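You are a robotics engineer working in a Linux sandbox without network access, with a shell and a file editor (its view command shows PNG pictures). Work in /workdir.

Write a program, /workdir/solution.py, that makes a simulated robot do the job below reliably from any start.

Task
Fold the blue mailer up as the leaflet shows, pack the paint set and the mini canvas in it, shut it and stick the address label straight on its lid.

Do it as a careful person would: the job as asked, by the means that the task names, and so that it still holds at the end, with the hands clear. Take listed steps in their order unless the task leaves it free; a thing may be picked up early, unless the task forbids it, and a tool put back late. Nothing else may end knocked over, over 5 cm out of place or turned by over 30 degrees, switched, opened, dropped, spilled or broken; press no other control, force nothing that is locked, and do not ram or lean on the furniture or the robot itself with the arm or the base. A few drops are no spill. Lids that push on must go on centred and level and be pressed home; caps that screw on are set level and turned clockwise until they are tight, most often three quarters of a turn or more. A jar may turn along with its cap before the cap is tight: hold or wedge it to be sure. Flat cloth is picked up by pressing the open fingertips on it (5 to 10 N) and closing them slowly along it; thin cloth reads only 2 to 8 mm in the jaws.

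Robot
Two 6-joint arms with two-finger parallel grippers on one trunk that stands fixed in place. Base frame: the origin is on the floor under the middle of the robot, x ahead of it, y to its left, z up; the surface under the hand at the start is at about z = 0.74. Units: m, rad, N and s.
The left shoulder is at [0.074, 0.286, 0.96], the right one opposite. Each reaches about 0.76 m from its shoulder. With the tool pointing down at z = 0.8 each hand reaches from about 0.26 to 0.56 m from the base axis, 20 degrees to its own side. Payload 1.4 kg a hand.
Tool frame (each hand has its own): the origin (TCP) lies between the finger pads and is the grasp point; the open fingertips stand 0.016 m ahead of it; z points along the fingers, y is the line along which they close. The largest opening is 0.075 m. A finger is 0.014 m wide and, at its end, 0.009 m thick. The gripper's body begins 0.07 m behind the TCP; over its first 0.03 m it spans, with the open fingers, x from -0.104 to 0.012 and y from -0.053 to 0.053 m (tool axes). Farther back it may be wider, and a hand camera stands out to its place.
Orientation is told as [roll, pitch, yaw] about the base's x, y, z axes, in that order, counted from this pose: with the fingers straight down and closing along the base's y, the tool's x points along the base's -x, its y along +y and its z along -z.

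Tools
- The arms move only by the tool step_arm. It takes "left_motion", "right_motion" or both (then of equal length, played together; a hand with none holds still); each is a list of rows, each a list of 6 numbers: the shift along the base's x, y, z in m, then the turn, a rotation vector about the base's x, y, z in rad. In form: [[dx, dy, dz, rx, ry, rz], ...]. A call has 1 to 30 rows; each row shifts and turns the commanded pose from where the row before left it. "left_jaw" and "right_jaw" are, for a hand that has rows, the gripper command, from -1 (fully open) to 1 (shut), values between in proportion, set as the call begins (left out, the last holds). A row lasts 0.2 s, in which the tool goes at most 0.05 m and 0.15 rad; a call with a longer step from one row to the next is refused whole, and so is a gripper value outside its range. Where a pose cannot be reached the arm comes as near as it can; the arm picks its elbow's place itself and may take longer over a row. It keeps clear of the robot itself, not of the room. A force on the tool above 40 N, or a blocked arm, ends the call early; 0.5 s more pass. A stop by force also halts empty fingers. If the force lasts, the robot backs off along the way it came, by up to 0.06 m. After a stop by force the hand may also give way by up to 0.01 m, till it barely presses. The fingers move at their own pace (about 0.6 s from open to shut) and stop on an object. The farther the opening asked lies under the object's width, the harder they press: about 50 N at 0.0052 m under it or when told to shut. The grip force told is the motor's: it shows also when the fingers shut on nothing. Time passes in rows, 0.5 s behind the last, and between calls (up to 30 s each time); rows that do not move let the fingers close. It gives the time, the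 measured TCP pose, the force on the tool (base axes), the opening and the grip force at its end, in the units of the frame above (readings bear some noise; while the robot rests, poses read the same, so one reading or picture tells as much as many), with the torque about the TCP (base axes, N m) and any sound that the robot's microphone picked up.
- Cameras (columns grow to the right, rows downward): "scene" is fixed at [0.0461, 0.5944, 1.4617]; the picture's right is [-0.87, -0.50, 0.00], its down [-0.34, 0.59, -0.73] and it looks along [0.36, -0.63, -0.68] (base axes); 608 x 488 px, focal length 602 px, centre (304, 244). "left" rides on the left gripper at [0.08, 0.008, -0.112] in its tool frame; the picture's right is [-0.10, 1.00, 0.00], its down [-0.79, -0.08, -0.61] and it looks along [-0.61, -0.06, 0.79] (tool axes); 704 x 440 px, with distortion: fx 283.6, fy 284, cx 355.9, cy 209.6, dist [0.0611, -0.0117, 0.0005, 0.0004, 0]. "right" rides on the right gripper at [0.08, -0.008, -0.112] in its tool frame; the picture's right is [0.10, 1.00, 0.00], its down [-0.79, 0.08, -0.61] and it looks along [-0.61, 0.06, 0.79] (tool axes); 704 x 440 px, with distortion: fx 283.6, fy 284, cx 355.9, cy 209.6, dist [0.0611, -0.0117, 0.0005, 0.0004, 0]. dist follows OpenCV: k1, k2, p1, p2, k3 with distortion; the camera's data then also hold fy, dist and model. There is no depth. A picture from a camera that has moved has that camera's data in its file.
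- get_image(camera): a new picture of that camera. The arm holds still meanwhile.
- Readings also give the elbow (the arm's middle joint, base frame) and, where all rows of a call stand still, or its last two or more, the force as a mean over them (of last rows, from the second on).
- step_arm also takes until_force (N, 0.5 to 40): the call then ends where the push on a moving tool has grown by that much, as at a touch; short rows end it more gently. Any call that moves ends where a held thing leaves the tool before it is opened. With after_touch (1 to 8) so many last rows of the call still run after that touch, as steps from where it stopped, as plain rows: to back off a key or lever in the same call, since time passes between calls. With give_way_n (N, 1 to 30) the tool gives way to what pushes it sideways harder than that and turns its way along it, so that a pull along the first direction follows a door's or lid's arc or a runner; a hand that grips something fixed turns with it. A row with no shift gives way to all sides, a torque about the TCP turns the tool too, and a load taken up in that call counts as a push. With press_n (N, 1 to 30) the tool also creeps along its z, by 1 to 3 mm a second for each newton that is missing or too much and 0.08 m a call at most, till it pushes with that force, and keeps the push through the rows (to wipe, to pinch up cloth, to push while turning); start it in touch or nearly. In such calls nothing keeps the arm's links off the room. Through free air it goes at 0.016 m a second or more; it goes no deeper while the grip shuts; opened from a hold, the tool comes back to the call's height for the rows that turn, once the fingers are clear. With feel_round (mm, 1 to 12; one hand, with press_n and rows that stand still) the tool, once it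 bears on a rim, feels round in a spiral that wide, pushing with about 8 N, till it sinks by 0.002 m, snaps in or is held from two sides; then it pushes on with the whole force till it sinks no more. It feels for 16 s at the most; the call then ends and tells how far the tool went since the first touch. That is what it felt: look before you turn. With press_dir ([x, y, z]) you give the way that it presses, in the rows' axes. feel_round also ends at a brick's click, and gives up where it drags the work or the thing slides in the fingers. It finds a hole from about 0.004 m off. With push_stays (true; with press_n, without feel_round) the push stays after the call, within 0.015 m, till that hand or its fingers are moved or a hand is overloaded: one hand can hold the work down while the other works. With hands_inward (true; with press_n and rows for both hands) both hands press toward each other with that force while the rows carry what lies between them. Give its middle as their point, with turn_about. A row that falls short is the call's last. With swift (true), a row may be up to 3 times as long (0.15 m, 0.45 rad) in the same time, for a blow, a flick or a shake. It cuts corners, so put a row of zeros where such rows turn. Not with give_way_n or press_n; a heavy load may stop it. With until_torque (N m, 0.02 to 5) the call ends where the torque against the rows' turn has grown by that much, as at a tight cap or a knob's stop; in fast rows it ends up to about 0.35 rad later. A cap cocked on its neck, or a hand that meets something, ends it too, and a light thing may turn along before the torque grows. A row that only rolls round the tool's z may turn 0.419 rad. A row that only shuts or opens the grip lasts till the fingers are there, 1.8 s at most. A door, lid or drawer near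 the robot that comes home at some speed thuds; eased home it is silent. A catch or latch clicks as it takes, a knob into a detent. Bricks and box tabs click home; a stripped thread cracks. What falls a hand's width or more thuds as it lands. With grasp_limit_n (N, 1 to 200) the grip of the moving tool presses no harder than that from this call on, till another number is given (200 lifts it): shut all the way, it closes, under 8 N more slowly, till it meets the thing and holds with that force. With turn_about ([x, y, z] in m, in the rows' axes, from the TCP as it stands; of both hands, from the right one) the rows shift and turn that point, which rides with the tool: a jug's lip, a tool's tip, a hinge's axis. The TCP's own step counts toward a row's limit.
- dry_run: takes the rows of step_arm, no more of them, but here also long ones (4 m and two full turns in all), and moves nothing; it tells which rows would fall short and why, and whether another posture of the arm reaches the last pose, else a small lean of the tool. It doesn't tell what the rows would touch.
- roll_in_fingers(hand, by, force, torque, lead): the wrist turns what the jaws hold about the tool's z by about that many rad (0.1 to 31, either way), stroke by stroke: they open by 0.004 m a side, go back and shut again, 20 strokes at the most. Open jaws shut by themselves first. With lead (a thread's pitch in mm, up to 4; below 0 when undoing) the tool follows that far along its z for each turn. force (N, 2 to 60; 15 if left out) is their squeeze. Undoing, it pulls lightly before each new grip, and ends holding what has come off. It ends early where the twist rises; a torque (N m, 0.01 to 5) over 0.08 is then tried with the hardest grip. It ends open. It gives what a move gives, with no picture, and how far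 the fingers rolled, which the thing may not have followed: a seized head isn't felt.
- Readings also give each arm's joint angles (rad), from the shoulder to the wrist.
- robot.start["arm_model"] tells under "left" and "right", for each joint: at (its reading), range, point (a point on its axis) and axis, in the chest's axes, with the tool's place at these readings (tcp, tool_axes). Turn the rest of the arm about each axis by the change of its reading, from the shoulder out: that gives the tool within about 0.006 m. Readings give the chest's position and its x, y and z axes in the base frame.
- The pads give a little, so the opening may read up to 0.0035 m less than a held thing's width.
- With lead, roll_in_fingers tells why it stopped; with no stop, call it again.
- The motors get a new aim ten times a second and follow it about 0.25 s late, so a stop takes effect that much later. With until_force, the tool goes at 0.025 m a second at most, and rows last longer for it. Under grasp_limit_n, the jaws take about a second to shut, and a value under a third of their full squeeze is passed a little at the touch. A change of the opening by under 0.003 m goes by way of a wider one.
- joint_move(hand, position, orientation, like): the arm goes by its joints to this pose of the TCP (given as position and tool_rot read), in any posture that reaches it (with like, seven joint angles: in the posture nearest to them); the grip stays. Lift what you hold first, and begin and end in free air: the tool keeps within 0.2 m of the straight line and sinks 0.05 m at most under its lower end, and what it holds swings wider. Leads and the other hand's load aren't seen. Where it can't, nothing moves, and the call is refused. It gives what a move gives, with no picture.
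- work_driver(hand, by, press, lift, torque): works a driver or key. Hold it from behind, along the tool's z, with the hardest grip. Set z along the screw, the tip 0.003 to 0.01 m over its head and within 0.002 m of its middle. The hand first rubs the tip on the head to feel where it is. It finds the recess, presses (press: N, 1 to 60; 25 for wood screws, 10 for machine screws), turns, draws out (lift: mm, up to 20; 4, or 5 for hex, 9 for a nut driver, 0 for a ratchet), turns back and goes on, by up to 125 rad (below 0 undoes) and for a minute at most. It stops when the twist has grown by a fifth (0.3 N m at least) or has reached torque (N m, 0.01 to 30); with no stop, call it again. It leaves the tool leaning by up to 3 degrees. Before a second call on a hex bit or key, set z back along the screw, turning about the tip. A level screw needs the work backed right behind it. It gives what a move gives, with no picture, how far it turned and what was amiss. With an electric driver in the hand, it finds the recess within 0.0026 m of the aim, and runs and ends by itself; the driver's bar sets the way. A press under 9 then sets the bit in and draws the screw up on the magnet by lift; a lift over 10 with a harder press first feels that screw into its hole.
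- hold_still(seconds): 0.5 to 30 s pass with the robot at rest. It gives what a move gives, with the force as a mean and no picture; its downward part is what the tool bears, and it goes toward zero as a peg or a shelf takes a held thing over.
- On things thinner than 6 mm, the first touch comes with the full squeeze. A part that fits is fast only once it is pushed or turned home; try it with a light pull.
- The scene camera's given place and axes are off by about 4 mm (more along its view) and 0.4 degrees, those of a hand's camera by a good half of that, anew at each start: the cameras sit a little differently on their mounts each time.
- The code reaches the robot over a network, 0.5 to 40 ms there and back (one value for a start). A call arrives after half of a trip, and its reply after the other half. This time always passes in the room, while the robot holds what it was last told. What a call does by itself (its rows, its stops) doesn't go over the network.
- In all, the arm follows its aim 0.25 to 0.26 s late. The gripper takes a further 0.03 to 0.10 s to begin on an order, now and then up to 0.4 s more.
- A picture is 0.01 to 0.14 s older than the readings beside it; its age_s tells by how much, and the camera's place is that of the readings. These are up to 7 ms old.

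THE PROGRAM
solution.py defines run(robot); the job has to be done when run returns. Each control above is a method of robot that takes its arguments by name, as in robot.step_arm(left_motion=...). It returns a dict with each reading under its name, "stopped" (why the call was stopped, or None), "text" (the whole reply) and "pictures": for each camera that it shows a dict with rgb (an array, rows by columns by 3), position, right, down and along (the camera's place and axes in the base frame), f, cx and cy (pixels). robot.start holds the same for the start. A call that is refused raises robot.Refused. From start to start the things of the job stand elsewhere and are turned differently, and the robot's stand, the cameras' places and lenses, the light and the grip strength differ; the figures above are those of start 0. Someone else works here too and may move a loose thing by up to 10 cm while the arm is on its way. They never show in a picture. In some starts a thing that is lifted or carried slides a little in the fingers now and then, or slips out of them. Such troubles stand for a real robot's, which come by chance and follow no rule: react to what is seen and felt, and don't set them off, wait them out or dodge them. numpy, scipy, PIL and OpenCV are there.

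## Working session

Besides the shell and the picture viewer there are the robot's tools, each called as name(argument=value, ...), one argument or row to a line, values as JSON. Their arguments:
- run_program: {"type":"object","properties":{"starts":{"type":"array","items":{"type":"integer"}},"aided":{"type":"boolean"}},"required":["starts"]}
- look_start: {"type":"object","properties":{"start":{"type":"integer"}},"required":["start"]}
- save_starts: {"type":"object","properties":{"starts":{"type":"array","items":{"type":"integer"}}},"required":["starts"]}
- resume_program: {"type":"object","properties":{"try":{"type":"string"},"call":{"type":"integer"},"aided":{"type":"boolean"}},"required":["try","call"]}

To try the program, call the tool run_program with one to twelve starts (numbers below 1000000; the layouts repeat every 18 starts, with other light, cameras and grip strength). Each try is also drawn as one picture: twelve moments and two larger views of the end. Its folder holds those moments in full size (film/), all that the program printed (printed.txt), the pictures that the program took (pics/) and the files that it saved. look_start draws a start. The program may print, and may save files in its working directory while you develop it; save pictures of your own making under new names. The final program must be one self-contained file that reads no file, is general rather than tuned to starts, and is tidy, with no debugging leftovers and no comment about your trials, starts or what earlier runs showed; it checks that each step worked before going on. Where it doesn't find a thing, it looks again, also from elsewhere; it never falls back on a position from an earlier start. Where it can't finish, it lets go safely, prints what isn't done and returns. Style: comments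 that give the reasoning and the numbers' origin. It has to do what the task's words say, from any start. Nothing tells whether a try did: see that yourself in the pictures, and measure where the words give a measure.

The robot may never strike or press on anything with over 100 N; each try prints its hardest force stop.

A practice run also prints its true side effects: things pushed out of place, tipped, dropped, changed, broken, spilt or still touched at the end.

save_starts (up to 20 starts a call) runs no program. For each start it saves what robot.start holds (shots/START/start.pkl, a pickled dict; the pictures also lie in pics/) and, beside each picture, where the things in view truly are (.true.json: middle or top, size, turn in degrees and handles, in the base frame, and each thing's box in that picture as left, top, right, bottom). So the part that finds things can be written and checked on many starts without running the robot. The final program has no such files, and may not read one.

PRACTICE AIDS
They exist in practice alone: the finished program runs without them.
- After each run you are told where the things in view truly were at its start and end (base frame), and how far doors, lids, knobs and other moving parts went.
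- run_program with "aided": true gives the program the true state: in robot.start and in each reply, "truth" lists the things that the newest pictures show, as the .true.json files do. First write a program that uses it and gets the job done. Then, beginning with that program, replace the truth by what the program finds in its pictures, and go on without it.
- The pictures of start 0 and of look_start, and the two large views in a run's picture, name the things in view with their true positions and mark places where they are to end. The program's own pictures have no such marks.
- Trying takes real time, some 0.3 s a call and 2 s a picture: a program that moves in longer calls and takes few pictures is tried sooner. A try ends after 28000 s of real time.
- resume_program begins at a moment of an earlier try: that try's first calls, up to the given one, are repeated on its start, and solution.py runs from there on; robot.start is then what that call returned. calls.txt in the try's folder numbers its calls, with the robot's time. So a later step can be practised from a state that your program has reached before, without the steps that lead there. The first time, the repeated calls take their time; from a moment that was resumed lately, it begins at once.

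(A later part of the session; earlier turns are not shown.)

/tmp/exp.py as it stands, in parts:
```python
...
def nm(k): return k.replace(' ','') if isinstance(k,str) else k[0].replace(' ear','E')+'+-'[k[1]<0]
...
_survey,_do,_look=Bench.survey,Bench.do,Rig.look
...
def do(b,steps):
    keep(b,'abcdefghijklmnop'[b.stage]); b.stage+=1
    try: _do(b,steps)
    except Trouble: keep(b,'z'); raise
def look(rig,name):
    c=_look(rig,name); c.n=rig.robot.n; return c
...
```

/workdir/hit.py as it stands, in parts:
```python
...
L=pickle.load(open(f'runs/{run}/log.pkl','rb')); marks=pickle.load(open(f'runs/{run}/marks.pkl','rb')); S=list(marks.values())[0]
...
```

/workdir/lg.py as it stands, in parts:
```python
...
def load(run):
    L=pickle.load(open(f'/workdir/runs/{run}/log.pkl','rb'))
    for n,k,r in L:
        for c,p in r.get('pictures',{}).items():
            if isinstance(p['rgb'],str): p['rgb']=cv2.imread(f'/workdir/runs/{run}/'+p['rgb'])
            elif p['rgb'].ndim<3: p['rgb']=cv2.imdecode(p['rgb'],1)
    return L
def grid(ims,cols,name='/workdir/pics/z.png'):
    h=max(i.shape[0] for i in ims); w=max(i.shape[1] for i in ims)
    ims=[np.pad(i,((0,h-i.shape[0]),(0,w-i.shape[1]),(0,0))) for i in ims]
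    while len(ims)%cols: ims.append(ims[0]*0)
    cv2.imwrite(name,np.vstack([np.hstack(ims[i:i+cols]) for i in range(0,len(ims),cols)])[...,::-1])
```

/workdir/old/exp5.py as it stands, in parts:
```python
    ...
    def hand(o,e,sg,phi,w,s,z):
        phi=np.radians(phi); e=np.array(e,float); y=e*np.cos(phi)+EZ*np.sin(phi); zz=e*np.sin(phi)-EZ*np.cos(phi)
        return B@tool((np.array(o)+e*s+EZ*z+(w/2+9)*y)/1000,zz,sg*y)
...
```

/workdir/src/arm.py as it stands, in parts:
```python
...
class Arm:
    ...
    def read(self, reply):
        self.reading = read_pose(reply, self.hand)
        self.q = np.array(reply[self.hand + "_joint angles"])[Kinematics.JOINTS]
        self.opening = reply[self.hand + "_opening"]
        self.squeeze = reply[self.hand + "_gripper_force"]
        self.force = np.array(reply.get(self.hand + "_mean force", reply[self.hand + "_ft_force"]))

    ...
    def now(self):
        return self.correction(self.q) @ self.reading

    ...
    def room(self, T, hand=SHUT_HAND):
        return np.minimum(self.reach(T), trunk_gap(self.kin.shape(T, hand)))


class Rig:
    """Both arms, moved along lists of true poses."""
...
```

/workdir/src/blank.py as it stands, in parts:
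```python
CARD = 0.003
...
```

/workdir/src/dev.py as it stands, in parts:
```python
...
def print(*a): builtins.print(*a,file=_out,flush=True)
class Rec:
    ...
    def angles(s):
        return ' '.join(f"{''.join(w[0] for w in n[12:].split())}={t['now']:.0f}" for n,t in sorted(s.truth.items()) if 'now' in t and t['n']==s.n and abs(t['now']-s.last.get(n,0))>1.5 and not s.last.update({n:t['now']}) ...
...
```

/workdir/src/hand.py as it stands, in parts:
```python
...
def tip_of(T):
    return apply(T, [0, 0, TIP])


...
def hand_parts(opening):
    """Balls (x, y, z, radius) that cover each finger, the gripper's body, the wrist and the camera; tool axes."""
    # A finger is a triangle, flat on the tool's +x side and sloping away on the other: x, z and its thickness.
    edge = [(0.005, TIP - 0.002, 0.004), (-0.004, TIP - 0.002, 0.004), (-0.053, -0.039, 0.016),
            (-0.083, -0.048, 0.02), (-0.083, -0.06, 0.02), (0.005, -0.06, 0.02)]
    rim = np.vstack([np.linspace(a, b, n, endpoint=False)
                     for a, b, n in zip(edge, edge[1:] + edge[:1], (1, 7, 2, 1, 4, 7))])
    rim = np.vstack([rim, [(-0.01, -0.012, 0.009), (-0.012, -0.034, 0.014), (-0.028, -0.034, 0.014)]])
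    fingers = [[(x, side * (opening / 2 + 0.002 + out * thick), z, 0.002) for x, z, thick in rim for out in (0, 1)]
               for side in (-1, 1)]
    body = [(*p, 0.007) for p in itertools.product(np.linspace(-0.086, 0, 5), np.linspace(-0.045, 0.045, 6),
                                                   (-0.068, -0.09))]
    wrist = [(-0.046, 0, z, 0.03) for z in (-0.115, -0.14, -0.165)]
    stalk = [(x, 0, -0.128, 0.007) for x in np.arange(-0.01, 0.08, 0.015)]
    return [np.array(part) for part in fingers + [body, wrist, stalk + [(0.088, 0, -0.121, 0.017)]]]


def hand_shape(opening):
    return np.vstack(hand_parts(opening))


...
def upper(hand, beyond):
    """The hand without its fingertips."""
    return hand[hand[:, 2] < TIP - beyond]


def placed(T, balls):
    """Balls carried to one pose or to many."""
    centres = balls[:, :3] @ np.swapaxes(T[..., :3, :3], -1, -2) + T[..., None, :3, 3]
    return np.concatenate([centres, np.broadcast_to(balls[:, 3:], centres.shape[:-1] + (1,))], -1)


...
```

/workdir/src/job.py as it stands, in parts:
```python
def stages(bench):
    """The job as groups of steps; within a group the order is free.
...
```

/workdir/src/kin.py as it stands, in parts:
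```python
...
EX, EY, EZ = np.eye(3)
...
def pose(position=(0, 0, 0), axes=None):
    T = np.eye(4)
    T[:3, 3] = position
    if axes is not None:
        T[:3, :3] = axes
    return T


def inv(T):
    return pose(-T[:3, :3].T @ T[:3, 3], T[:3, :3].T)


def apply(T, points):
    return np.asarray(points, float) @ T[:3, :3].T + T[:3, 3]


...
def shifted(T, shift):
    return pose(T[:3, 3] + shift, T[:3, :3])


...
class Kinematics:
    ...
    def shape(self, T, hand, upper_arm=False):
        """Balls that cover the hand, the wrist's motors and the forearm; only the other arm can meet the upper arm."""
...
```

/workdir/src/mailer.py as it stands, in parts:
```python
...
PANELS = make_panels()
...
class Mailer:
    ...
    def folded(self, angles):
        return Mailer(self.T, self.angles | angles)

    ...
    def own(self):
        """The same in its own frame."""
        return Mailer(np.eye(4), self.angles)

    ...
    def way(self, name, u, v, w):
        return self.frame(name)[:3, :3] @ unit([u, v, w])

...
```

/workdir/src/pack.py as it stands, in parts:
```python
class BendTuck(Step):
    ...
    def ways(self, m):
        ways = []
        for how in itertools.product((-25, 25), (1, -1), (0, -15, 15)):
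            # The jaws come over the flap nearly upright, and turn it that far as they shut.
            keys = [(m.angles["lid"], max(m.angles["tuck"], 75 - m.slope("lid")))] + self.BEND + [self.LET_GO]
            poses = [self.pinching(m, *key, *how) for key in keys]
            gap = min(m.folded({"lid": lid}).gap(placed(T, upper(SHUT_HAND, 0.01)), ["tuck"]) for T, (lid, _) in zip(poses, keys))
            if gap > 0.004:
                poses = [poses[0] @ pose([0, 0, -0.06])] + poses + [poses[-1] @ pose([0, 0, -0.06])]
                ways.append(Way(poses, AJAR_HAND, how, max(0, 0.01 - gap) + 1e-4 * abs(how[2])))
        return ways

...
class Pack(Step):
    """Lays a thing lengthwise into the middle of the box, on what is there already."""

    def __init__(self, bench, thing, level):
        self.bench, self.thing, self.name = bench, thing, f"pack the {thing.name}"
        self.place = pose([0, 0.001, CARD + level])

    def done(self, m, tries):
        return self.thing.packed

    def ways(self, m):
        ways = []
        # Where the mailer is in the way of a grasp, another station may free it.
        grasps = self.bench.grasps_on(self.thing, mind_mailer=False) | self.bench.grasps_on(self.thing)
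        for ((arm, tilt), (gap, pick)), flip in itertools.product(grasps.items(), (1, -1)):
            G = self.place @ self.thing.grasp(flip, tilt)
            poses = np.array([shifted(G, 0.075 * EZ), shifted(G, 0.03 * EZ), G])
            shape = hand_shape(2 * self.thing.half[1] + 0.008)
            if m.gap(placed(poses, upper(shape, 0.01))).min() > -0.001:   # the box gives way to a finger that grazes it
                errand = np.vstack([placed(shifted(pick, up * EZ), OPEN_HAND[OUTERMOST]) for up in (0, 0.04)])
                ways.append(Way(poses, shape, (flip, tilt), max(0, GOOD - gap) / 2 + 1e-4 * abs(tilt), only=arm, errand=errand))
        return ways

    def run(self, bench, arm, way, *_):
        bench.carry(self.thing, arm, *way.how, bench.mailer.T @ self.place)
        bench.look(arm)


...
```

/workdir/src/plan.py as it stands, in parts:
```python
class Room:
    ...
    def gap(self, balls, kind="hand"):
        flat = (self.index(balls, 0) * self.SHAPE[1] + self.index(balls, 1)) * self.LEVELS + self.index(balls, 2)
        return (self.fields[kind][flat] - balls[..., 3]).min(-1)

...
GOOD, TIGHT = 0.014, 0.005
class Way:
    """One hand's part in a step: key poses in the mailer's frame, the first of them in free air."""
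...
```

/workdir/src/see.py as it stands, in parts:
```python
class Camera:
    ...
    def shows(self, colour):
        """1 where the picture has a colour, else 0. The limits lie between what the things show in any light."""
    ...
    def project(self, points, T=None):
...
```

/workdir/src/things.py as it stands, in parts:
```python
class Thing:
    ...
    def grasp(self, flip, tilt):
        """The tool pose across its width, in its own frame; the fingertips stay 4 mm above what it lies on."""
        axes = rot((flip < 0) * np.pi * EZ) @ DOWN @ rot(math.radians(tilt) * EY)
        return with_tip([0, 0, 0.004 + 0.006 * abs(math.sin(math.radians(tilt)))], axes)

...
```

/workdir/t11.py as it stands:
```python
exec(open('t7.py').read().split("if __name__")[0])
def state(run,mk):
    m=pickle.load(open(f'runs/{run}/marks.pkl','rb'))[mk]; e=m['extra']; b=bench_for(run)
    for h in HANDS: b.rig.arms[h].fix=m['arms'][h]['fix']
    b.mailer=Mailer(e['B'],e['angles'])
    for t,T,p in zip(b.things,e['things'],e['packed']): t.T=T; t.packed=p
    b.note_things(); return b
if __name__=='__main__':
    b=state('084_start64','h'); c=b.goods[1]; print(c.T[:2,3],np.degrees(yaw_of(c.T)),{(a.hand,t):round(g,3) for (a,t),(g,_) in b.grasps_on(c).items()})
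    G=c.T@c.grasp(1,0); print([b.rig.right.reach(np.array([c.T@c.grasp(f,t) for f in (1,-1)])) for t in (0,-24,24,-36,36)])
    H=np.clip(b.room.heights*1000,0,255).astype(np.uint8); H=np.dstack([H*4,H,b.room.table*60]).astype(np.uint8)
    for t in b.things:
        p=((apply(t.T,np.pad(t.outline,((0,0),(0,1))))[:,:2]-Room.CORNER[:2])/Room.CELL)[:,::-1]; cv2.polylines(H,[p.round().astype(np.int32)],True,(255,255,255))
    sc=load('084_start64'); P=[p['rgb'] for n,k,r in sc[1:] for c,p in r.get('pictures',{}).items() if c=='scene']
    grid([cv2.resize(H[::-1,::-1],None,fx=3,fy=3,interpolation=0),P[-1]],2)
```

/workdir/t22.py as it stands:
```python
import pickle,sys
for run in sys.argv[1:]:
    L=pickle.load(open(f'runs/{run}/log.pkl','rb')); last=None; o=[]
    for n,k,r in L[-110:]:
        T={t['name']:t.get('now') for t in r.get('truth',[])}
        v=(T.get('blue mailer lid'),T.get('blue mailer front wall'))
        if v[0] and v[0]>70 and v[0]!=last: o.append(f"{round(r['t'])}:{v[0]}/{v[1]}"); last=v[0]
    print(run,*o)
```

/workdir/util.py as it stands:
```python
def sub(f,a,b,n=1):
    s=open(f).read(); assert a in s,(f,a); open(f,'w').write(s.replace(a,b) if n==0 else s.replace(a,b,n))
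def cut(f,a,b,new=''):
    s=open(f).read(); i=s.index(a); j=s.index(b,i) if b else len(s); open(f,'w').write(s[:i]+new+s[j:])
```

```bash
cd /workdir; export OMP_NUM_THREADS=1 OPENBLAS_NUM_THREADS=1; ls runs/087_start87/film; cat > t30.py <<'E'
exec(open("t16.py").read().rsplit("if __name"+"__",1)[0])
b=state('087_start87','z'); m=b.mailer; L=pickle.load(open('runs/087_start87/log.pkl','rb')); arm=b.rig.right
print({nm(k):round(v) for k,v in m.angles.items()})
for i in (829,830,831):
    arm.read(L[i][2]); T=inv(m.T)@arm.now(); print((tip_of(T)*1000).round(),T[:3,:3].T.round(2).tolist(),L[i][2]['right_wrist_torque'])
    B=arm.kin.shape(arm.now(),hand_shape(0.037)); print(sorted((round(1000*m.gap(B,set(PANELS)-{k})),nm(k)) for k in PANELS)[:5], b.room.gap(B))
print({t['name'][12:]:t.get('now') for t in L[831][2]['truth']})
F=sorted(glob.glob('runs/087_start87/film/*')); grid([cv2.resize(cv2.imread(F[i])[100:400,150:550,::-1],None,fx=2,fy=2) for i in (7,10)],2)
E
python3 t30.py
```

```text
00_0s.png
01_197s.png
02_487s.png
03_700s.png
04_882s.png
05_1016s.png
06_1137s.png
07_1180s.png
08_1222s.png
09_1251s.png
10_1303s.png
11_1333s.png
{'floor': 0, 'front': 94, 'back': 82, 'lid': -57, 'tuck': 78, 'frontE+': 86, 'backE+': 85, 'wing+': 93, 'outer+': 90, 'top+': 90, 'inner+': 90, 'frontE-': 89, 'backE-': 82, 'wing-': 91, 'outer-': 90, 'top-': 90, 'inner-': 90}
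[ 1.  1. 84.] [[0.98, 0.01, 0.2], [0.01, -1.0, 0.0], [0.2, 0.0, -0.98]] [0.01, -0.07, 0.02]
[(27, 'wing-'), (29, 'front'), (36, 'back'), (36, 'lid'), (61, 'inner-')] 0.135160564661026
[ 2.  1. 28.] [[0.98, 0.01, 0.2], [0.01, -1.0, -0.0], [0.2, 0.0, -0.98]] [-0.82, -0.58, -0.11]
[(5, 'wing-'), (8, 'front'), (8, 'inner-'), (8, 'outer-'), (8, 'top-')] 0.12120421159267425
[ 1.  3. 22.] [[0.98, 0.01, 0.2], [0.01, -1.0, -0.01], [0.2, 0.01, -0.98]] [-2.13, -1.46, -0.22]
[(3, 'inner-'), (3, 'outer-'), (3, 'top-'), (3, 'wing-'), (5, 'front')] 0.11876329708099365
{'': None, 'inside': None, 'l': None, 'front wall': 88.2, 'back wall': 84.9, 'left inner wall': 84.7, 'right inner wall': 89.8, 'left wall top': 94.7, 'left outer wall': 89.7, 'left front ear': 89.4, 'left back ear': 89.4, 'right wall top': 89.5, 'right outer wall': 89.5, 'right back ear': 89.4}
```

View /workdir/pics/z.png

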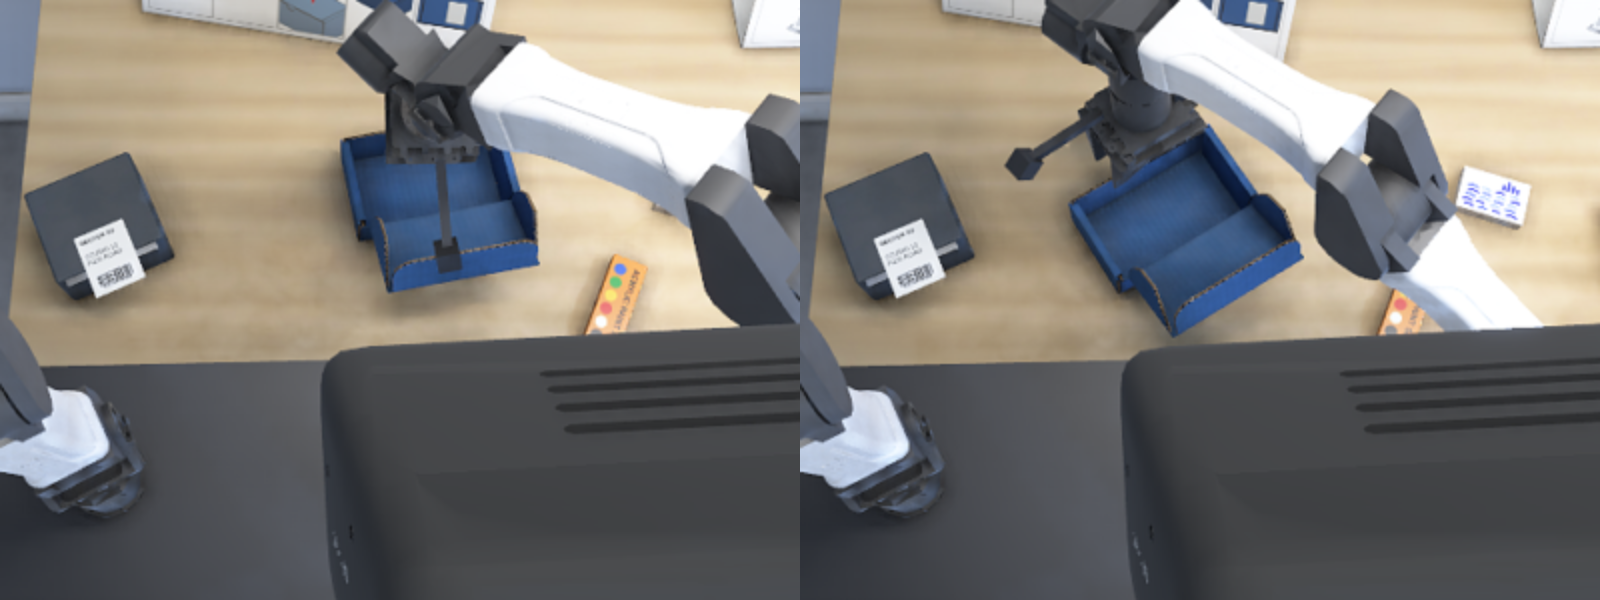

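```bash
cd /workdir; export OMP_NUM_THREADS=1 OPENBLAS_NUM_THREADS=1; cat > /tmp/p.py <<'E'
exec(open('util.py').read())
sub('src/hand.py','(-0.083, -0.048, 0.02)','(-0.083, -0.041, 0.02)')
f='src/pack.py'
sub(f,'''        self.place = pose([0, 0.001, CARD + level])
''','''        self.level = CARD + level

    def place(self, flip):
        """Off the middle by 0.012 m, so that the fingers' wide side comes down inside the side wall."""
        return pose([0.012 * np.sign(self.thing.grasp(flip, 0)[0, 0]), 0.001, self.level])
''')
sub(f,'''            G = self.place @ self.thing.grasp(flip, tilt)
            poses = np.array([shifted(G, 0.075 * EZ), shifted(G, 0.03 * EZ), G])
''','''            G = self.place(flip) @ self.thing.grasp(flip, tilt)
            poses = np.array([shifted(G, up * EZ) for up in np.linspace(0.075, 0, 19)])
''')
sub(f,'ways.append(Way(poses, shape, (flip, tilt), max(0, GOOD - gap) / 2 + 1e-4 * abs(tilt), only=arm, errand=errand))',
'''ways.append(Way(poses[::9], shape, (flip, tilt), max(0, GOOD - gap) / 2 + 1e-4 * abs(tilt),
                                only=arm, errand=errand))''')
sub(f,'bench.mailer.T @ self.place)\n        bench.look(arm)','bench.mailer.T @ self.place(way.how[0]))\n        bench.look(arm)')
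sub(f,'lengthwise into the middle of the box','lengthwise into the box')
E
python3 /tmp/p.py; cat > t31.py <<'E'
exec(open("t16.py").read().rsplit("if __name"+"__",1)[0])
b=state('087_start87','z'); m=b.mailer.own()
for s in (stages(b)[6][0],stages(b)[7][0]):
  for flip in (1,-1):
    o=[]
    for tilt in (-36,-24,-12,0,12,24,36):
        G=s.place(flip)@s.thing.grasp(flip,tilt); P=np.array([shifted(G, up * EZ) for up in np.linspace(0.075, 0, 19)]); B=placed(P,upper(hand_shape(2*s.thing.half[1]+0.008),0.01))
        o.append((tilt,*min((round(1000*m.gap(B,set(PANELS)-{k}).min()),nm(k)) for k in PANELS)))
    print(s.name,flip,o)
b=state('087_start87','g')
for steps in stages(b)[6:]: b.do(steps)
E
python3 t31.py; grep -h -A5 "^-- pack" runs/08[67]*/out.txt | grep -E "^--|packed" | sed 's/np.float64//g; s/  */ /g' | cut -c1-70 | paste - - | head -30
```

```text
pack the paint set 1 [(-36, 0, 'front'), (-24, 2, 'front'), (-12, 2, 'front'), (0, -2, 'front'), (12, -3, 'front'), (24, -8, 'front'), (36, -8, 'backE+')]
pack the paint set -1 [(-36, 0, 'front'), (-24, 2, 'front'), (-12, 2, 'front'), (0, -2, 'front'), (12, -3, 'front'), (24, -8, 'front'), (36, -8, 'backE-')]
pack the canvas 1 [(-36, -2, 'front'), (-24, 0, 'front'), (-12, 0, 'front'), (0, 0, 'front'), (12, -3, 'front'), (24, -3, 'backE+'), (36, -8, 'backE+')]
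pack the canvas -1 [(-36, -2, 'front'), (-24, 0, 'front'), (-12, 0, 'front'), (0, 0, 'front'), (12, -3, 'front'), (24, -3, 'backE-'), (36, -8, 'backE-')]
 aside paint set [ 0.23 -0.21] [ 0.48 -0.42] right 12 < pack the paint set right (1, 0) > < pack the canvas right (1, 0) > slide r front 9 <lid> <label left (0, 1, 35) (None, (np.float64(270.0), 30), 90) 180 > <label down>-- pack the paint set right (-1, 0)	 find paint set [ 2. -2. 3.] packed [-0. -0.] 0 0
--	-- pack the canvas right (-1, -12)
 find canvas [-1. 2. 21.] packed [ 1. -1.] 0 0	--
-- pack the paint set right (-1, 0)	 find paint set [-2. 3. 3.] packed [-4. 4.] 0 0
--	-- pack the canvas right (-1, 0)
 find canvas [-5. 1. 21.] packed [-4. 1.] 0 0	--
-- pack the paint set right (1, -36)	 find paint set [9. 1. 3.] packed [-1. 5.] 1 0
--	-- pack the canvas right (1, -36)
 find canvas [ 5. 0. 21.] packed [-0. 3.] 0 0	--
-- pack the paint set right (1, 0)	 find paint set [1. 2. 3.] packed [ 1. -0.] 1 0
--	-- pack the canvas right (1, 0)
 find canvas [ 1. 3. 21.] packed [0. 1.] 0 0	--
-- pack the paint set right (1, 0)	 find paint set [-1. 0. 3.] packed [ 0. -1.] 1 0
--	-- pack the canvas right (1, 12)
 find canvas [ 7. 2. 21.] packed [0. 5.] 0 0	--
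-- pack the paint set right (1, 0)	 find paint set [5. 1. 3.] packed [-1. -2.] 1 0
--	-- pack the canvas right (1, -24)
 find canvas [ 5. -0. 21.] packed [1. 3.] 0 0	--
-- pack the paint set right (1, 0)	 find paint set [-0. -0. 3.] packed [-0. 0.] 3 0
--	-- pack the canvas right (-1, -36)
 find canvas [-3. 2. 21.] packed [1. 1.] 0 0	--
-- pack the paint set right (1, -24)	 find paint set [ 4. -2. 3.] packed [0. 2.] 0 0
--	-- pack the canvas right (1, -24)
 find canvas [ 2. 0. 21.] packed [0. 1.] 0 0	--
-- pack the paint set right (-1, 0)	 find paint set [ 2. -1. 3.] packed [-2. 1.] 0 0
--	-- pack the canvas right (-1, 0)
 find canvas [-3. 4. 21.] packed [-0. 2.] 0 0	--
-- pack the paint set right (1, 12)	--
-- pack the paint set right (1, 12)	--
-- pack the paint set right (-1, 12)	-- pack the paint set right (1, 12)
```

```bash
cd /workdir; export OMP_NUM_THREADS=1 OPENBLAS_NUM_THREADS=1; cat > /tmp/p.py <<'E'
exec(open('util.py').read())
f='src/pack.py'
sub(f,'''        ways = []
        # Where the mailer is in the way of a grasp''','''        ways = []
        # The long walls give way to a finger that grazes them.
        m = m.folded({wall: min(m.angles[wall], 86) for wall in ("front", "back")})
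        # Where the mailer is in the way of a grasp''')
sub(f,'''> -0.001:   # the box gives way to a finger that grazes it''','''> 0:''')
E
python3 /tmp/p.py; sed -i "s/m=b.mailer.own()/m=b.mailer.own().folded({'front':86})/" t31.py; python3 t31.py; for r in 84 97 99; do ./l 087_start$r | grep -B4 -A9 '!!' | cut -c1-170; echo; done;  python3 t22.py $(ls runs | grep -E '^087') | cut -c1-250
```

```text
pack the paint set 1 [(-36, 5, 'wing-'), (-24, 9, 'front'), (-12, 10, 'front'), (0, 3, 'wing+'), (12, -2, 'inner+'), (24, -7, 'inner+'), (36, -8, 'backE+')]
pack the paint set -1 [(-36, 4, 'wing+'), (-24, 9, 'front'), (-12, 10, 'front'), (0, 3, 'wing-'), (12, -2, 'inner-'), (24, -7, 'inner-'), (36, -8, 'backE-')]
pack the canvas 1 [(-36, 6, 'front'), (-24, 7, 'front'), (-12, 8, 'front'), (0, 3, 'wing+'), (12, -1, 'inner+'), (24, -3, 'backE+'), (36, -8, 'backE+')]
pack the canvas -1 [(-36, 6, 'front'), (-24, 7, 'front'), (-12, 8, 'front'), (0, 4, 'wing-'), (12, -1, 'inner-'), (24, -3, 'backE-'), (36, -8, 'backE-')]
 aside paint set [ 0.23 -0.21] [ 0.48 -0.42] right 12 < pack the paint set right (1, 0) > < pack the canvas right (1, 0) > slide r front 9 <lid> <label left (0, 1, 35) (None, (np.float64(270.0), 30), 90) 180 > <label down> look 0 0.39 [ 0.42 -0.03] 71 ERR inner-:81/92 | 
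-- turn a front ear in right (-34.707, 0.022, 1, 18) ((('outer', 1), 116, 0), (50, 14), 90)
 look 0 0.35 [ 0.42 -0.03] 71 frontE-=88 | fw=90 lfe=86 
-- turn a front ear in left (7.735, 0.080, -1, 18) ((('outer', -1), -116, 0), (130, 14), 90)
!! the jaws missed the ear
 look 0 0.47 [ 0.42 -0.03] 71 frontE+=-22 | 
 look 1 0.41 [ 0.42 -0.03] 71 frontE+=-21 | rfe=-22 
-- turn a front ear in left (-1.375, 0.047, -1, 18) ((('outer', -1), -116, 0), (130, 14), 90)
 look 0 0.35 [ 0.42 -0.03] 71 frontE+=86 | rfe=85 
== mark c 540
 t 751 cpu 64
station [ 0.49 -0.05] 41 [11.88] 31.975
 slide right ('wing', -1) 6
 look 0 0.44 [ 0.49 -0.04] 41 | 

-- stick the label on left (0, -1, 35) (None, ((180.0), 30), 90)
 quality label 0.296
 quality label 0.408
 find label [234. -28. 0.] [-2. 1.] 0 0
!! the label has been moved
 look 0 0.47 [ 0.4 -0.01] 65 ?frontE+ | 
 look 1 0.42 [ 0.4 -0.01] 65 ?frontE+,backE+ | 
 look 2 0.40 [ 0.4 -0.01] 65 ?frontE+,backE+ | 
-- stick the label on left (-20, -1, 35) (None, ((180.0), 15), 90)
 quality label 0.464
 find label [232. -28. 0.] [-0. 1.] 0 0
 above [ 19. 4. 146.] 0.3 [ 18. -13. 135.] 0.3 38 0 
 laid [19. 24. 77.] 0.3 [18. 2. 74.] 0.3 25 0 
 pinned [19. 24. 77.] 0.3 [18. 4. 74.] 0.3 43 0 

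-- stick the label on left (0, -1, 35) (None, ((0.0), 30), 270)
 quality label 0.349
 quality label 0.583
 find label [-205. -272. 0.] [ 1. -1.] 0 0
!! the label has been moved
 look 0 0.49 [ 0.43 -0.09] -147 ?floor | 
 look 1 0.38 [ 0.43 -0.09] -147 | 
-- stick the label on left (0, 1, 35) (None, ((90.0), 30), 270)
 quality label 0.663
 find label [-207. -271. 0.] [ 1. -1.] 0 0
 above [ 18. -4. 147.] 0.0 [ 19. 16. 133.] 1.1 38 0 
 laid [ 17. -21. 77.] 0.0 [18. 5. 73.] 1.1 16 0 
 pinned [ 17. -22. 77.] 0.0 [17. 4. 73.] 1.1 20 0 
 back [ 18. -56. 78.] 8.0 [18. 1. 62.] 1.1 0 0 

087_start83 1211:73.4/87.9 1213:91.5/87.9 1247:91.4/89.1 1291:91.5/89.1 1329:91.4/89.1 1332:91.3/89.1 1333:91.5/89.1 1339:91.3/89.1 1362:91.5/89.1
087_start84 1324:71.2/87.9 1324:75.4/87.9 1325:91.5/87.9 1328:93.6/87.9 1329:93.3/89.1 1330:92.8/90.5 1357:93.8/90.5 1358:93.0/90.5 1392:92.9/90.5 1395:92.8/90.5 1397:92.7/90.4 1399:92.2/89.9
087_start85 1097:70.2/89.0 1098:73.2/87.4 1099:76.9/87.4 1100:91.5/87.4 1135:91.4/89.1 1176:91.3/89.1 1178:91.5/89.1 1180:91.6/89.1 1184:91.0/89.1 1208:91.5/89.1 1213:91.0/89.1
087_start86 1179:72.0/88.3 1180:75.7/88.3 1181:91.6/88.3 1182:91.5/88.3 1183:92.4/88.3 1184:92.3/90.0 1212:93.3/90.0 1214:90.9/90.0 1250:90.8/90.0 1253:90.7/90.0 1256:92.4/90.0 1256:92.3/90.0 1282:92.1/89.9 1289:92.3/89.9 1293:92.2/89.9
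087_start87
087_start88 1176:71.2/88.0 1177:70.6/88.0 1179:73.1/88.0 1180:77.9/88.0 1181:91.5/87.9 1185:91.6/89.1 1212:92.2/89.1 1214:90.8/89.1 1215:90.7/89.1 1256:89.9/89.1 1257:89.8/89.1 1258:92.3/89.1 1259:92.5/89.1 1264:91.1/89.1 1281:91.3/89.1 1288:92.4/89.
087_start89 1110:71.5/86.3 1110:73.1/86.3 1111:91.5/86.3 1146:91.4/89.1 1186:91.3/89.1 1187:91.5/89.1 1188:91.6/89.1
087_start97 1206:71.8/88.3 1206:71.2/88.3 1208:91.5/88.3 1321:91.3/89.1 1323:91.5/89.1 1329:91.3/89.1 1345:91.2/89.1 1352:91.5/89.1 1356:91.0/89.1
087_start99 1177:72.6/87.5 1178:74.0/87.5 1179:91.5/87.5 1210:92.5/89.1 1212:90.2/89.1 1287:90.1/89.1 1288:90.0/89.1 1290:89.1/89.1 1290:89.0/89.0 1293:88.8/89.0 1311:90.9/89.0 1316:90.8/89.0 1324:91.5/89.0 1328:90.8/89.0
```

```bash
cd /workdir; export OMP_NUM_THREADS=1 OPENBLAS_NUM_THREADS=1; cat src/see.py; sed -n '/def match_outlines/,/^def /p;/^def mosaic/,/^def /p;/^def table_map/,/^def /p' src/blank.py; for r in 83 84 85 86 88 89 97 99; do ./l 087_start$r | grep -E "quality label|pinned|smooth|laid" | sed 's/ quality label//; s/\[[^]]*\]//' | tr '\n' ';'; echo; done
```

```text
class Camera:
    """A picture with its lens, and the pose (columns: right, down, along) it was taken from."""

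    def __init__(self, picture):
        self.rgb = np.asarray(picture["rgb"])
        self.f = np.array([picture["f"], picture.get("fy", picture["f"])])
        # The given centre counts from the picture's corner, numpy from the first pixel's middle.
        self.centre = np.array([picture["cx"], picture["cy"]]) - 0.5
        self.dist = np.array(picture.get("dist", np.zeros(5)), float)
        axes = np.array([picture["right"], picture["down"], picture["along"]], float).T
        self.T = pose(picture["position"], Rotation.from_matrix(axes).as_matrix())
        self.given, self.arm = self.T, None
        self.hidden, self.colours = np.zeros(self.rgb.shape[:2], np.uint8), {}

    @property
    def chroma(self):
        return self.rgb[..., 2].astype(np.float32) - self.rgb[..., 0]

    @property
    def blue(self):
        return self.chroma / (self.rgb[..., 2].astype(np.float32) + self.rgb[..., 0] + 20)

    def shows(self, colour):
        """1 where the picture has a colour, else 0. The limits lie between what the things show in any light."""
        if not self.colours:
            blue, light = self.blue, self.rgb.max(-1)
            # Colour casts and glare differ, so the other colours are told from the table as it looks in this picture.
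            table = np.median(np.r_[blue[(blue < -0.06) & (light > 85)][::7], -0.12])
            warm = blue < 0.5 * table
            grey, orange = ~warm & (blue < 0.2), (blue < 1.4 * table - 0.04) & (light > 85)
            masks = {"card": blue > 0.22, "wood": warm & ~orange & (light > 85), "orange": orange,
                     "white": grey & (light > 135), "dark": grey & (light < 125)}
            self.colours = {name: np.packbits(mask & (self.hidden == 0)) for name, mask in masks.items()}
        return np.unpackbits(self.colours[colour], count=self.hidden.size).reshape(self.hidden.shape).astype(np.float32)

    def hide(self, balls):
        """Marks what lies behind the hull of some balls."""
        depth = (balls[:, :3] - self.T[:3, 3]) @ self.T[:3, 2]
        balls = balls[depth > 0.02]
        # The balls cut the corners of the fingers' roots, which are nearest to the hand's camera.
        margin = np.interp(depth[depth > 0.02], [0.08, 0.14], [0.008, 0.002])[:, None, None]
        if len(balls):
            ring = np.array([(math.cos(a), math.sin(a), 0) for a in np.arange(8) * np.pi / 4]) @ self.T[:3, :3].T
            pixels = self.project(balls[:, None, :3] + (balls[:, None, 3:] + margin) * ring).reshape(-1, 2)
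            cv2.fillConvexPoly(self.hidden, cv2.convexHull(pixels.astype(np.int32)), 1)

    def project(self, points, T=None):
        T = self.T if T is None else T
        p = (np.asarray(points, float) - T[:3, 3]) @ T[:3, :3]
        z = np.maximum(p[..., 2], 1e-3)
        x, y = p[..., 0] / z, p[..., 1] / z
        k1, k2, p1, p2, k3 = self.dist
        r2 = np.minimum(x * x + y * y, 3.0)   # the polynomial holds inside the picture only
        g = 1 + r2 * (k1 + r2 * (k2 + r2 * k3))
        out = np.stack([x * g + 2 * p1 * x * y + p2 * (r2 + 2 * x * x),
                        y * g + p1 * (r2 + 2 * y * y) + 2 * p2 * x * y], -1)
        return out * self.f + self.centre

    def rays(self, pixels):
        K = np.array([[self.f[0], 0, self.centre[0]], [0, self.f[1], self.centre[1]], [0, 0, 1]])
        p = cv2.undistortPoints(np.asarray(pixels, float).reshape(-1, 1, 2), K, self.dist).reshape(-1, 2)
        return np.c_[p, np.ones(len(p))] @ self.T[:3, :3].T

    def on_plane(self, pixels, z):
        d = self.rays(pixels)
        return self.T[:3, 3] + d * ((z - self.T[2, 3]) / d[:, 2])[:, None]

    def inside(self, pixels, border=2):
        h, w = self.rgb.shape[:2]
        return ((pixels[..., 0] > border) & (pixels[..., 0] < w - 1 - border)
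                & (pixels[..., 1] > border) & (pixels[..., 1] < h - 1 - border))


def sample(image, pixels):
    p = np.asarray(pixels, np.float32)
    flat = p.reshape(-1, p.shape[-2], 2) if p.ndim > 2 else p[None]
    out = cv2.remap(image, flat[..., 0], flat[..., 1], cv2.INTER_LINEAR, borderMode=cv2.BORDER_REPLICATE)
    return out.reshape(p.shape[:-1] + image.shape[2:])
def table_map(camera, image, cell, corner, shape, z=TABLE):
    """An image as seen from straight above; rows run along x, columns along y."""
    points = np.dstack([*(np.indices(shape) * cell + np.reshape(corner, (2, 1, 1))), np.full(shape, z)])
    pixels = camera.project(points)
    seen = camera.inside(pixels) & ((points - camera.T[:3, 3]) @ camera.T[:3, 2] > 0.05)
    return (sample(image, pixels).T * seen.T).T


def mosaic(cameras, images, cell, corner, shape, z):
def mosaic(cameras, images, cell, corner, shape, z):
    """The mean of some images as seen from above; near and steep views count most."""
    points = np.dstack([*(np.indices(shape) * cell + np.reshape(corner, (2, 1, 1))), np.full(shape, z)])
    total, weights = 0, 1e-9
    for camera, image in zip(cameras, images):
        sharpness = (camera.T[2, 3] - z) * camera.f[0] ** 2 / np.linalg.norm(points - camera.T[:3, 3], axis=-1) ** 3
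        total = total + np.abs(sharpness) * table_map(camera, image, cell, corner, shape, z)
        weights = weights + np.abs(sharpness) * table_map(camera, np.float32(1 - camera.hidden), cell, corner, shape, z)
    return total / weights


def match_outlines(layers, cell, corner, band, turn):
def match_outlines(layers, cell, corner, band, turn):
    """The place on the table where some outlines best fit their maps of evidence, and how well (0 to 1)."""
    half = math.ceil(max(np.linalg.norm(outline, axis=1).max() for outline, _ in layers) / cell) + band
    best = (0.0, None)
    for yaw in np.radians(np.arange(0, 360, turn)):
        score = 0
        for outline, evidence in layers:
            inside = np.zeros((2 * half + 1,) * 2, np.uint8)
            corners = (outline @ rot(yaw * EZ)[:2, :2].T / cell + half)[:, ::-1]
            cv2.fillPoly(inside, [np.round(corners * 16).astype(np.int32)], 1, shift=4)
            # Evidence inside the outline counts for it, evidence in a band round it against it.
            around = cv2.dilate(inside, np.ones((2 * band + 1,) * 2)) - inside
            template = (inside / inside.sum() - around / around.sum()) / 2 / len(layers)
            score = score + cv2.filter2D(np.float32(evidence), -1, template, borderType=cv2.BORDER_CONSTANT)
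        at = np.unravel_index(score.argmax(), score.shape)
        if score[at] > best[0]:
            best = (score[at], on_table(*(corner + np.array(at) * cell), yaw))
    return best[1], best[0]


def find_blank(cameras):
 0.656; 0.439; laid  0.4 [307. 220. 75.] 30.0 0 0 ; pinned  0.4 [307. 220. 75.] 30.0 0 0 ; 0.212; 0.226; 0.702; laid  0.3 [22. -8. 70.] 2.7 17 0 ; pinned  0.3 [23. -5. 67.] 3.7 5 0 ; 0.57; smooth  10.7 [22. -4. 60.] 3.4 3 0 ; 0.57;
 0.673; 0.732; laid  0.1 [17. 9. 72.] 179.1 12 0 ; pinned  0.1 [18. 6. 68.] 179.1 2 0 ; 0.641; smooth  9.8 [18. 3. 60.] 179.3 3 0 ; 0.583;
 0.701; 0.496; laid  0.9 [19. 3. 72.] 2.2 20 0 ; pinned  1.0 [19. 4. 71.] 3.2 29 0 ; 0.625; smooth  10.1 [20. 8. 61.] 3.1 2 0 ; 0.591;
 0.558; 0.671; laid  0.3 [18. 10. 71.] 179.8 9 0 ; pinned  0.6 [13. 7. 69.] 1.8 3 0 ; 0.595; smooth  9.8 [16. 6. 60.] 1.1 3 0 ; 0.621;
 0.687; 0.691; laid  0.1 [17. -5. 72.] 178.9 17 0 ; pinned  0.1 [17. -5. 70.] 178.9 26 0 ; 0.65; smooth  9.9 [15. -1. 61.] 178.9 2 0 ; 0.561;
 0.669; 0.667; laid  0.1 [19. -8. 69.] 179.3 14 0 ; pinned  0.2 [17. -7. 67.] 178.3 5 0 ; 0.66; smooth  10.1 [18. -6. 60.] 178.9 3 0 ; 0.537;
 0.531; 0.296; 0.408; 0.464; laid  0.3 [18. 2. 74.] 0.3 25 0 ; pinned  0.3 [18. 4. 74.] 0.3 43 0 ; 0.618; smooth  9.9 [19. 9. 61.] 0.6 2 0 ; 0.565;
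 0.644; 0.349; 0.583; 0.663; laid  0.0 [18. 5. 73.] 1.1 16 0 ; pinned  0.0 [17. 4. 73.] 1.1 20 0 ; 0.605; smooth  9.2 [18. 2. 61.] 1.4 2 0 ; 0.541;
```

```bash
cd /workdir; export OMP_NUM_THREADS=1 OPENBLAS_NUM_THREADS=1; ./l 087_start83 | sed -n '/mark j/,$p' | cut -c1-130 | head -24; cat > t32.py <<'E'
exec(open("t16.py").read().rsplit("if __name"+"__",1)[0])
def closeup(run,mk='j',k=0):
    M=pickle.load(open(f'runs/{run}/marks.pkl','rb')); b=state(run,mk); L=pickle.load(open(f'runs/{run}/log.pkl','rb'))
    idx=[i for i in range(M[mk]['n']+1,len(L)) if L[i][0]=='get_image']; i=idx[k]; cams=[]
    rg=Rig.__new__(Rig); rg.arms=b.rig.arms; rg.scene=M[mk]['scene']
    j=max(j for j in range(i) if L[j][0]!='get_image')
    for a in b.arms: a.read(L[j][2])
    for ii in (i,i+1):
        r=L[ii][2]; name=list(r['pictures'])[0]; p=r['pictures'][name]; p['rgb']=cv2.imread(f'runs/{run}/'+p['rgb'])
        class Rb: get_image=staticmethod(lambda camera:r)
        rg.robot=Rb; cams.append(_look(rg,name))
    tr=[t for n,k,r in L[:i+1] for t in r.get('truth',[]) if t['name']=='address label'][-1]
    return b,cams,tr,M[mk]['extra']['G']
def paint(c):
    o=np.zeros_like(c.rgb)
    for k,v in dict(white=(255,255,255),dark=(70,70,70),wood=(160,120,40),card=(0,0,255),orange=(255,80,0)).items(): o[c.shows(k)>0]=v
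    o[c.hidden>0]=(0,90,0); return o
if __name__=='__main__':
  ims=[]
  for run in ('087_start83','087_start97','087_start99'):
    b,cams,tr,G=closeup(run); c=cams[0]; o=paint(c)
    px=c.project(apply(b.label.T,np.c_[b.label.outline,[0.075]*4])); cv2.polylines(o,[px.astype(np.int32)],True,(255,0,0)); ims+=[c.rgb,o]
  grid([cv2.resize(i,None,fx=.8,fy=.8) for i in ims],2)
E
python3 t32.py
```

```text
== mark j 765
 t 1258 cpu 149
-- stick the label on left (0, -1, 35) (None, ((180.0), 30), 90)
 quality label 0.439
 find label [306. 220. 0.] [-0. -1.] 0 0
 above [ 19. 8. 147.] 0.4 [307. 220. 75.] 30.0 0 0 
 laid [18. 25. 76.] 0.4 [307. 220. 75.] 30.0 0 0 
 pinned [18. 25. 76.] 0.4 [307. 220. 75.] 30.0 0 0 
 back [16. 61. 76.] 8.6 [307. 220. 75.] 30.0 0 0 
 free [ 17. 61. 129.] 8.6 [307. 220. 75.] 30.0 0 0 
 look 0 0.41 [ 0.4 -0.14] 63 | 
 quality label 0.212
 quality label 0.226
-- stick the label on left (-20, -1, 35) (None, ((180.0), 15), 90)
 quality label 0.702
 find label [309. 220. 0.] [ 0. -0.] -1 0
 above [ 17. 6. 145.] 0.3 [ 20. -20. 127.] 2.7 38 0 
 laid [17. 23. 78.] 0.3 [22. -8. 70.] 2.7 17 0 
 pinned [18. 26. 72.] 0.3 [23. -5. 67.] 3.7 5 0 
 back [17. 61. 76.] 7.9 [23. -4. 63.] 3.7 3 0 
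 free [ 17. 59. 127.] 7.9 [23. -2. 60.] 3.7 3 0 
 look 0 0.42 [ 0.4 -0.14] 63 | 
 quality label 0.57
== mark k 810Traceback (most recent call last):
  File "/workdir/t32.py", line 21, in <module>
    b,cams,tr,G=closeup(run); c=cams[0]; o=paint(c)
                ~~~~~~~^^^^^
  File "/workdir/t32.py", line 11, in closeup
    rg.robot=Rb; cams.append(_look(rg,name))
                             ^^^^^
NameError: name '_look' is not defined
```

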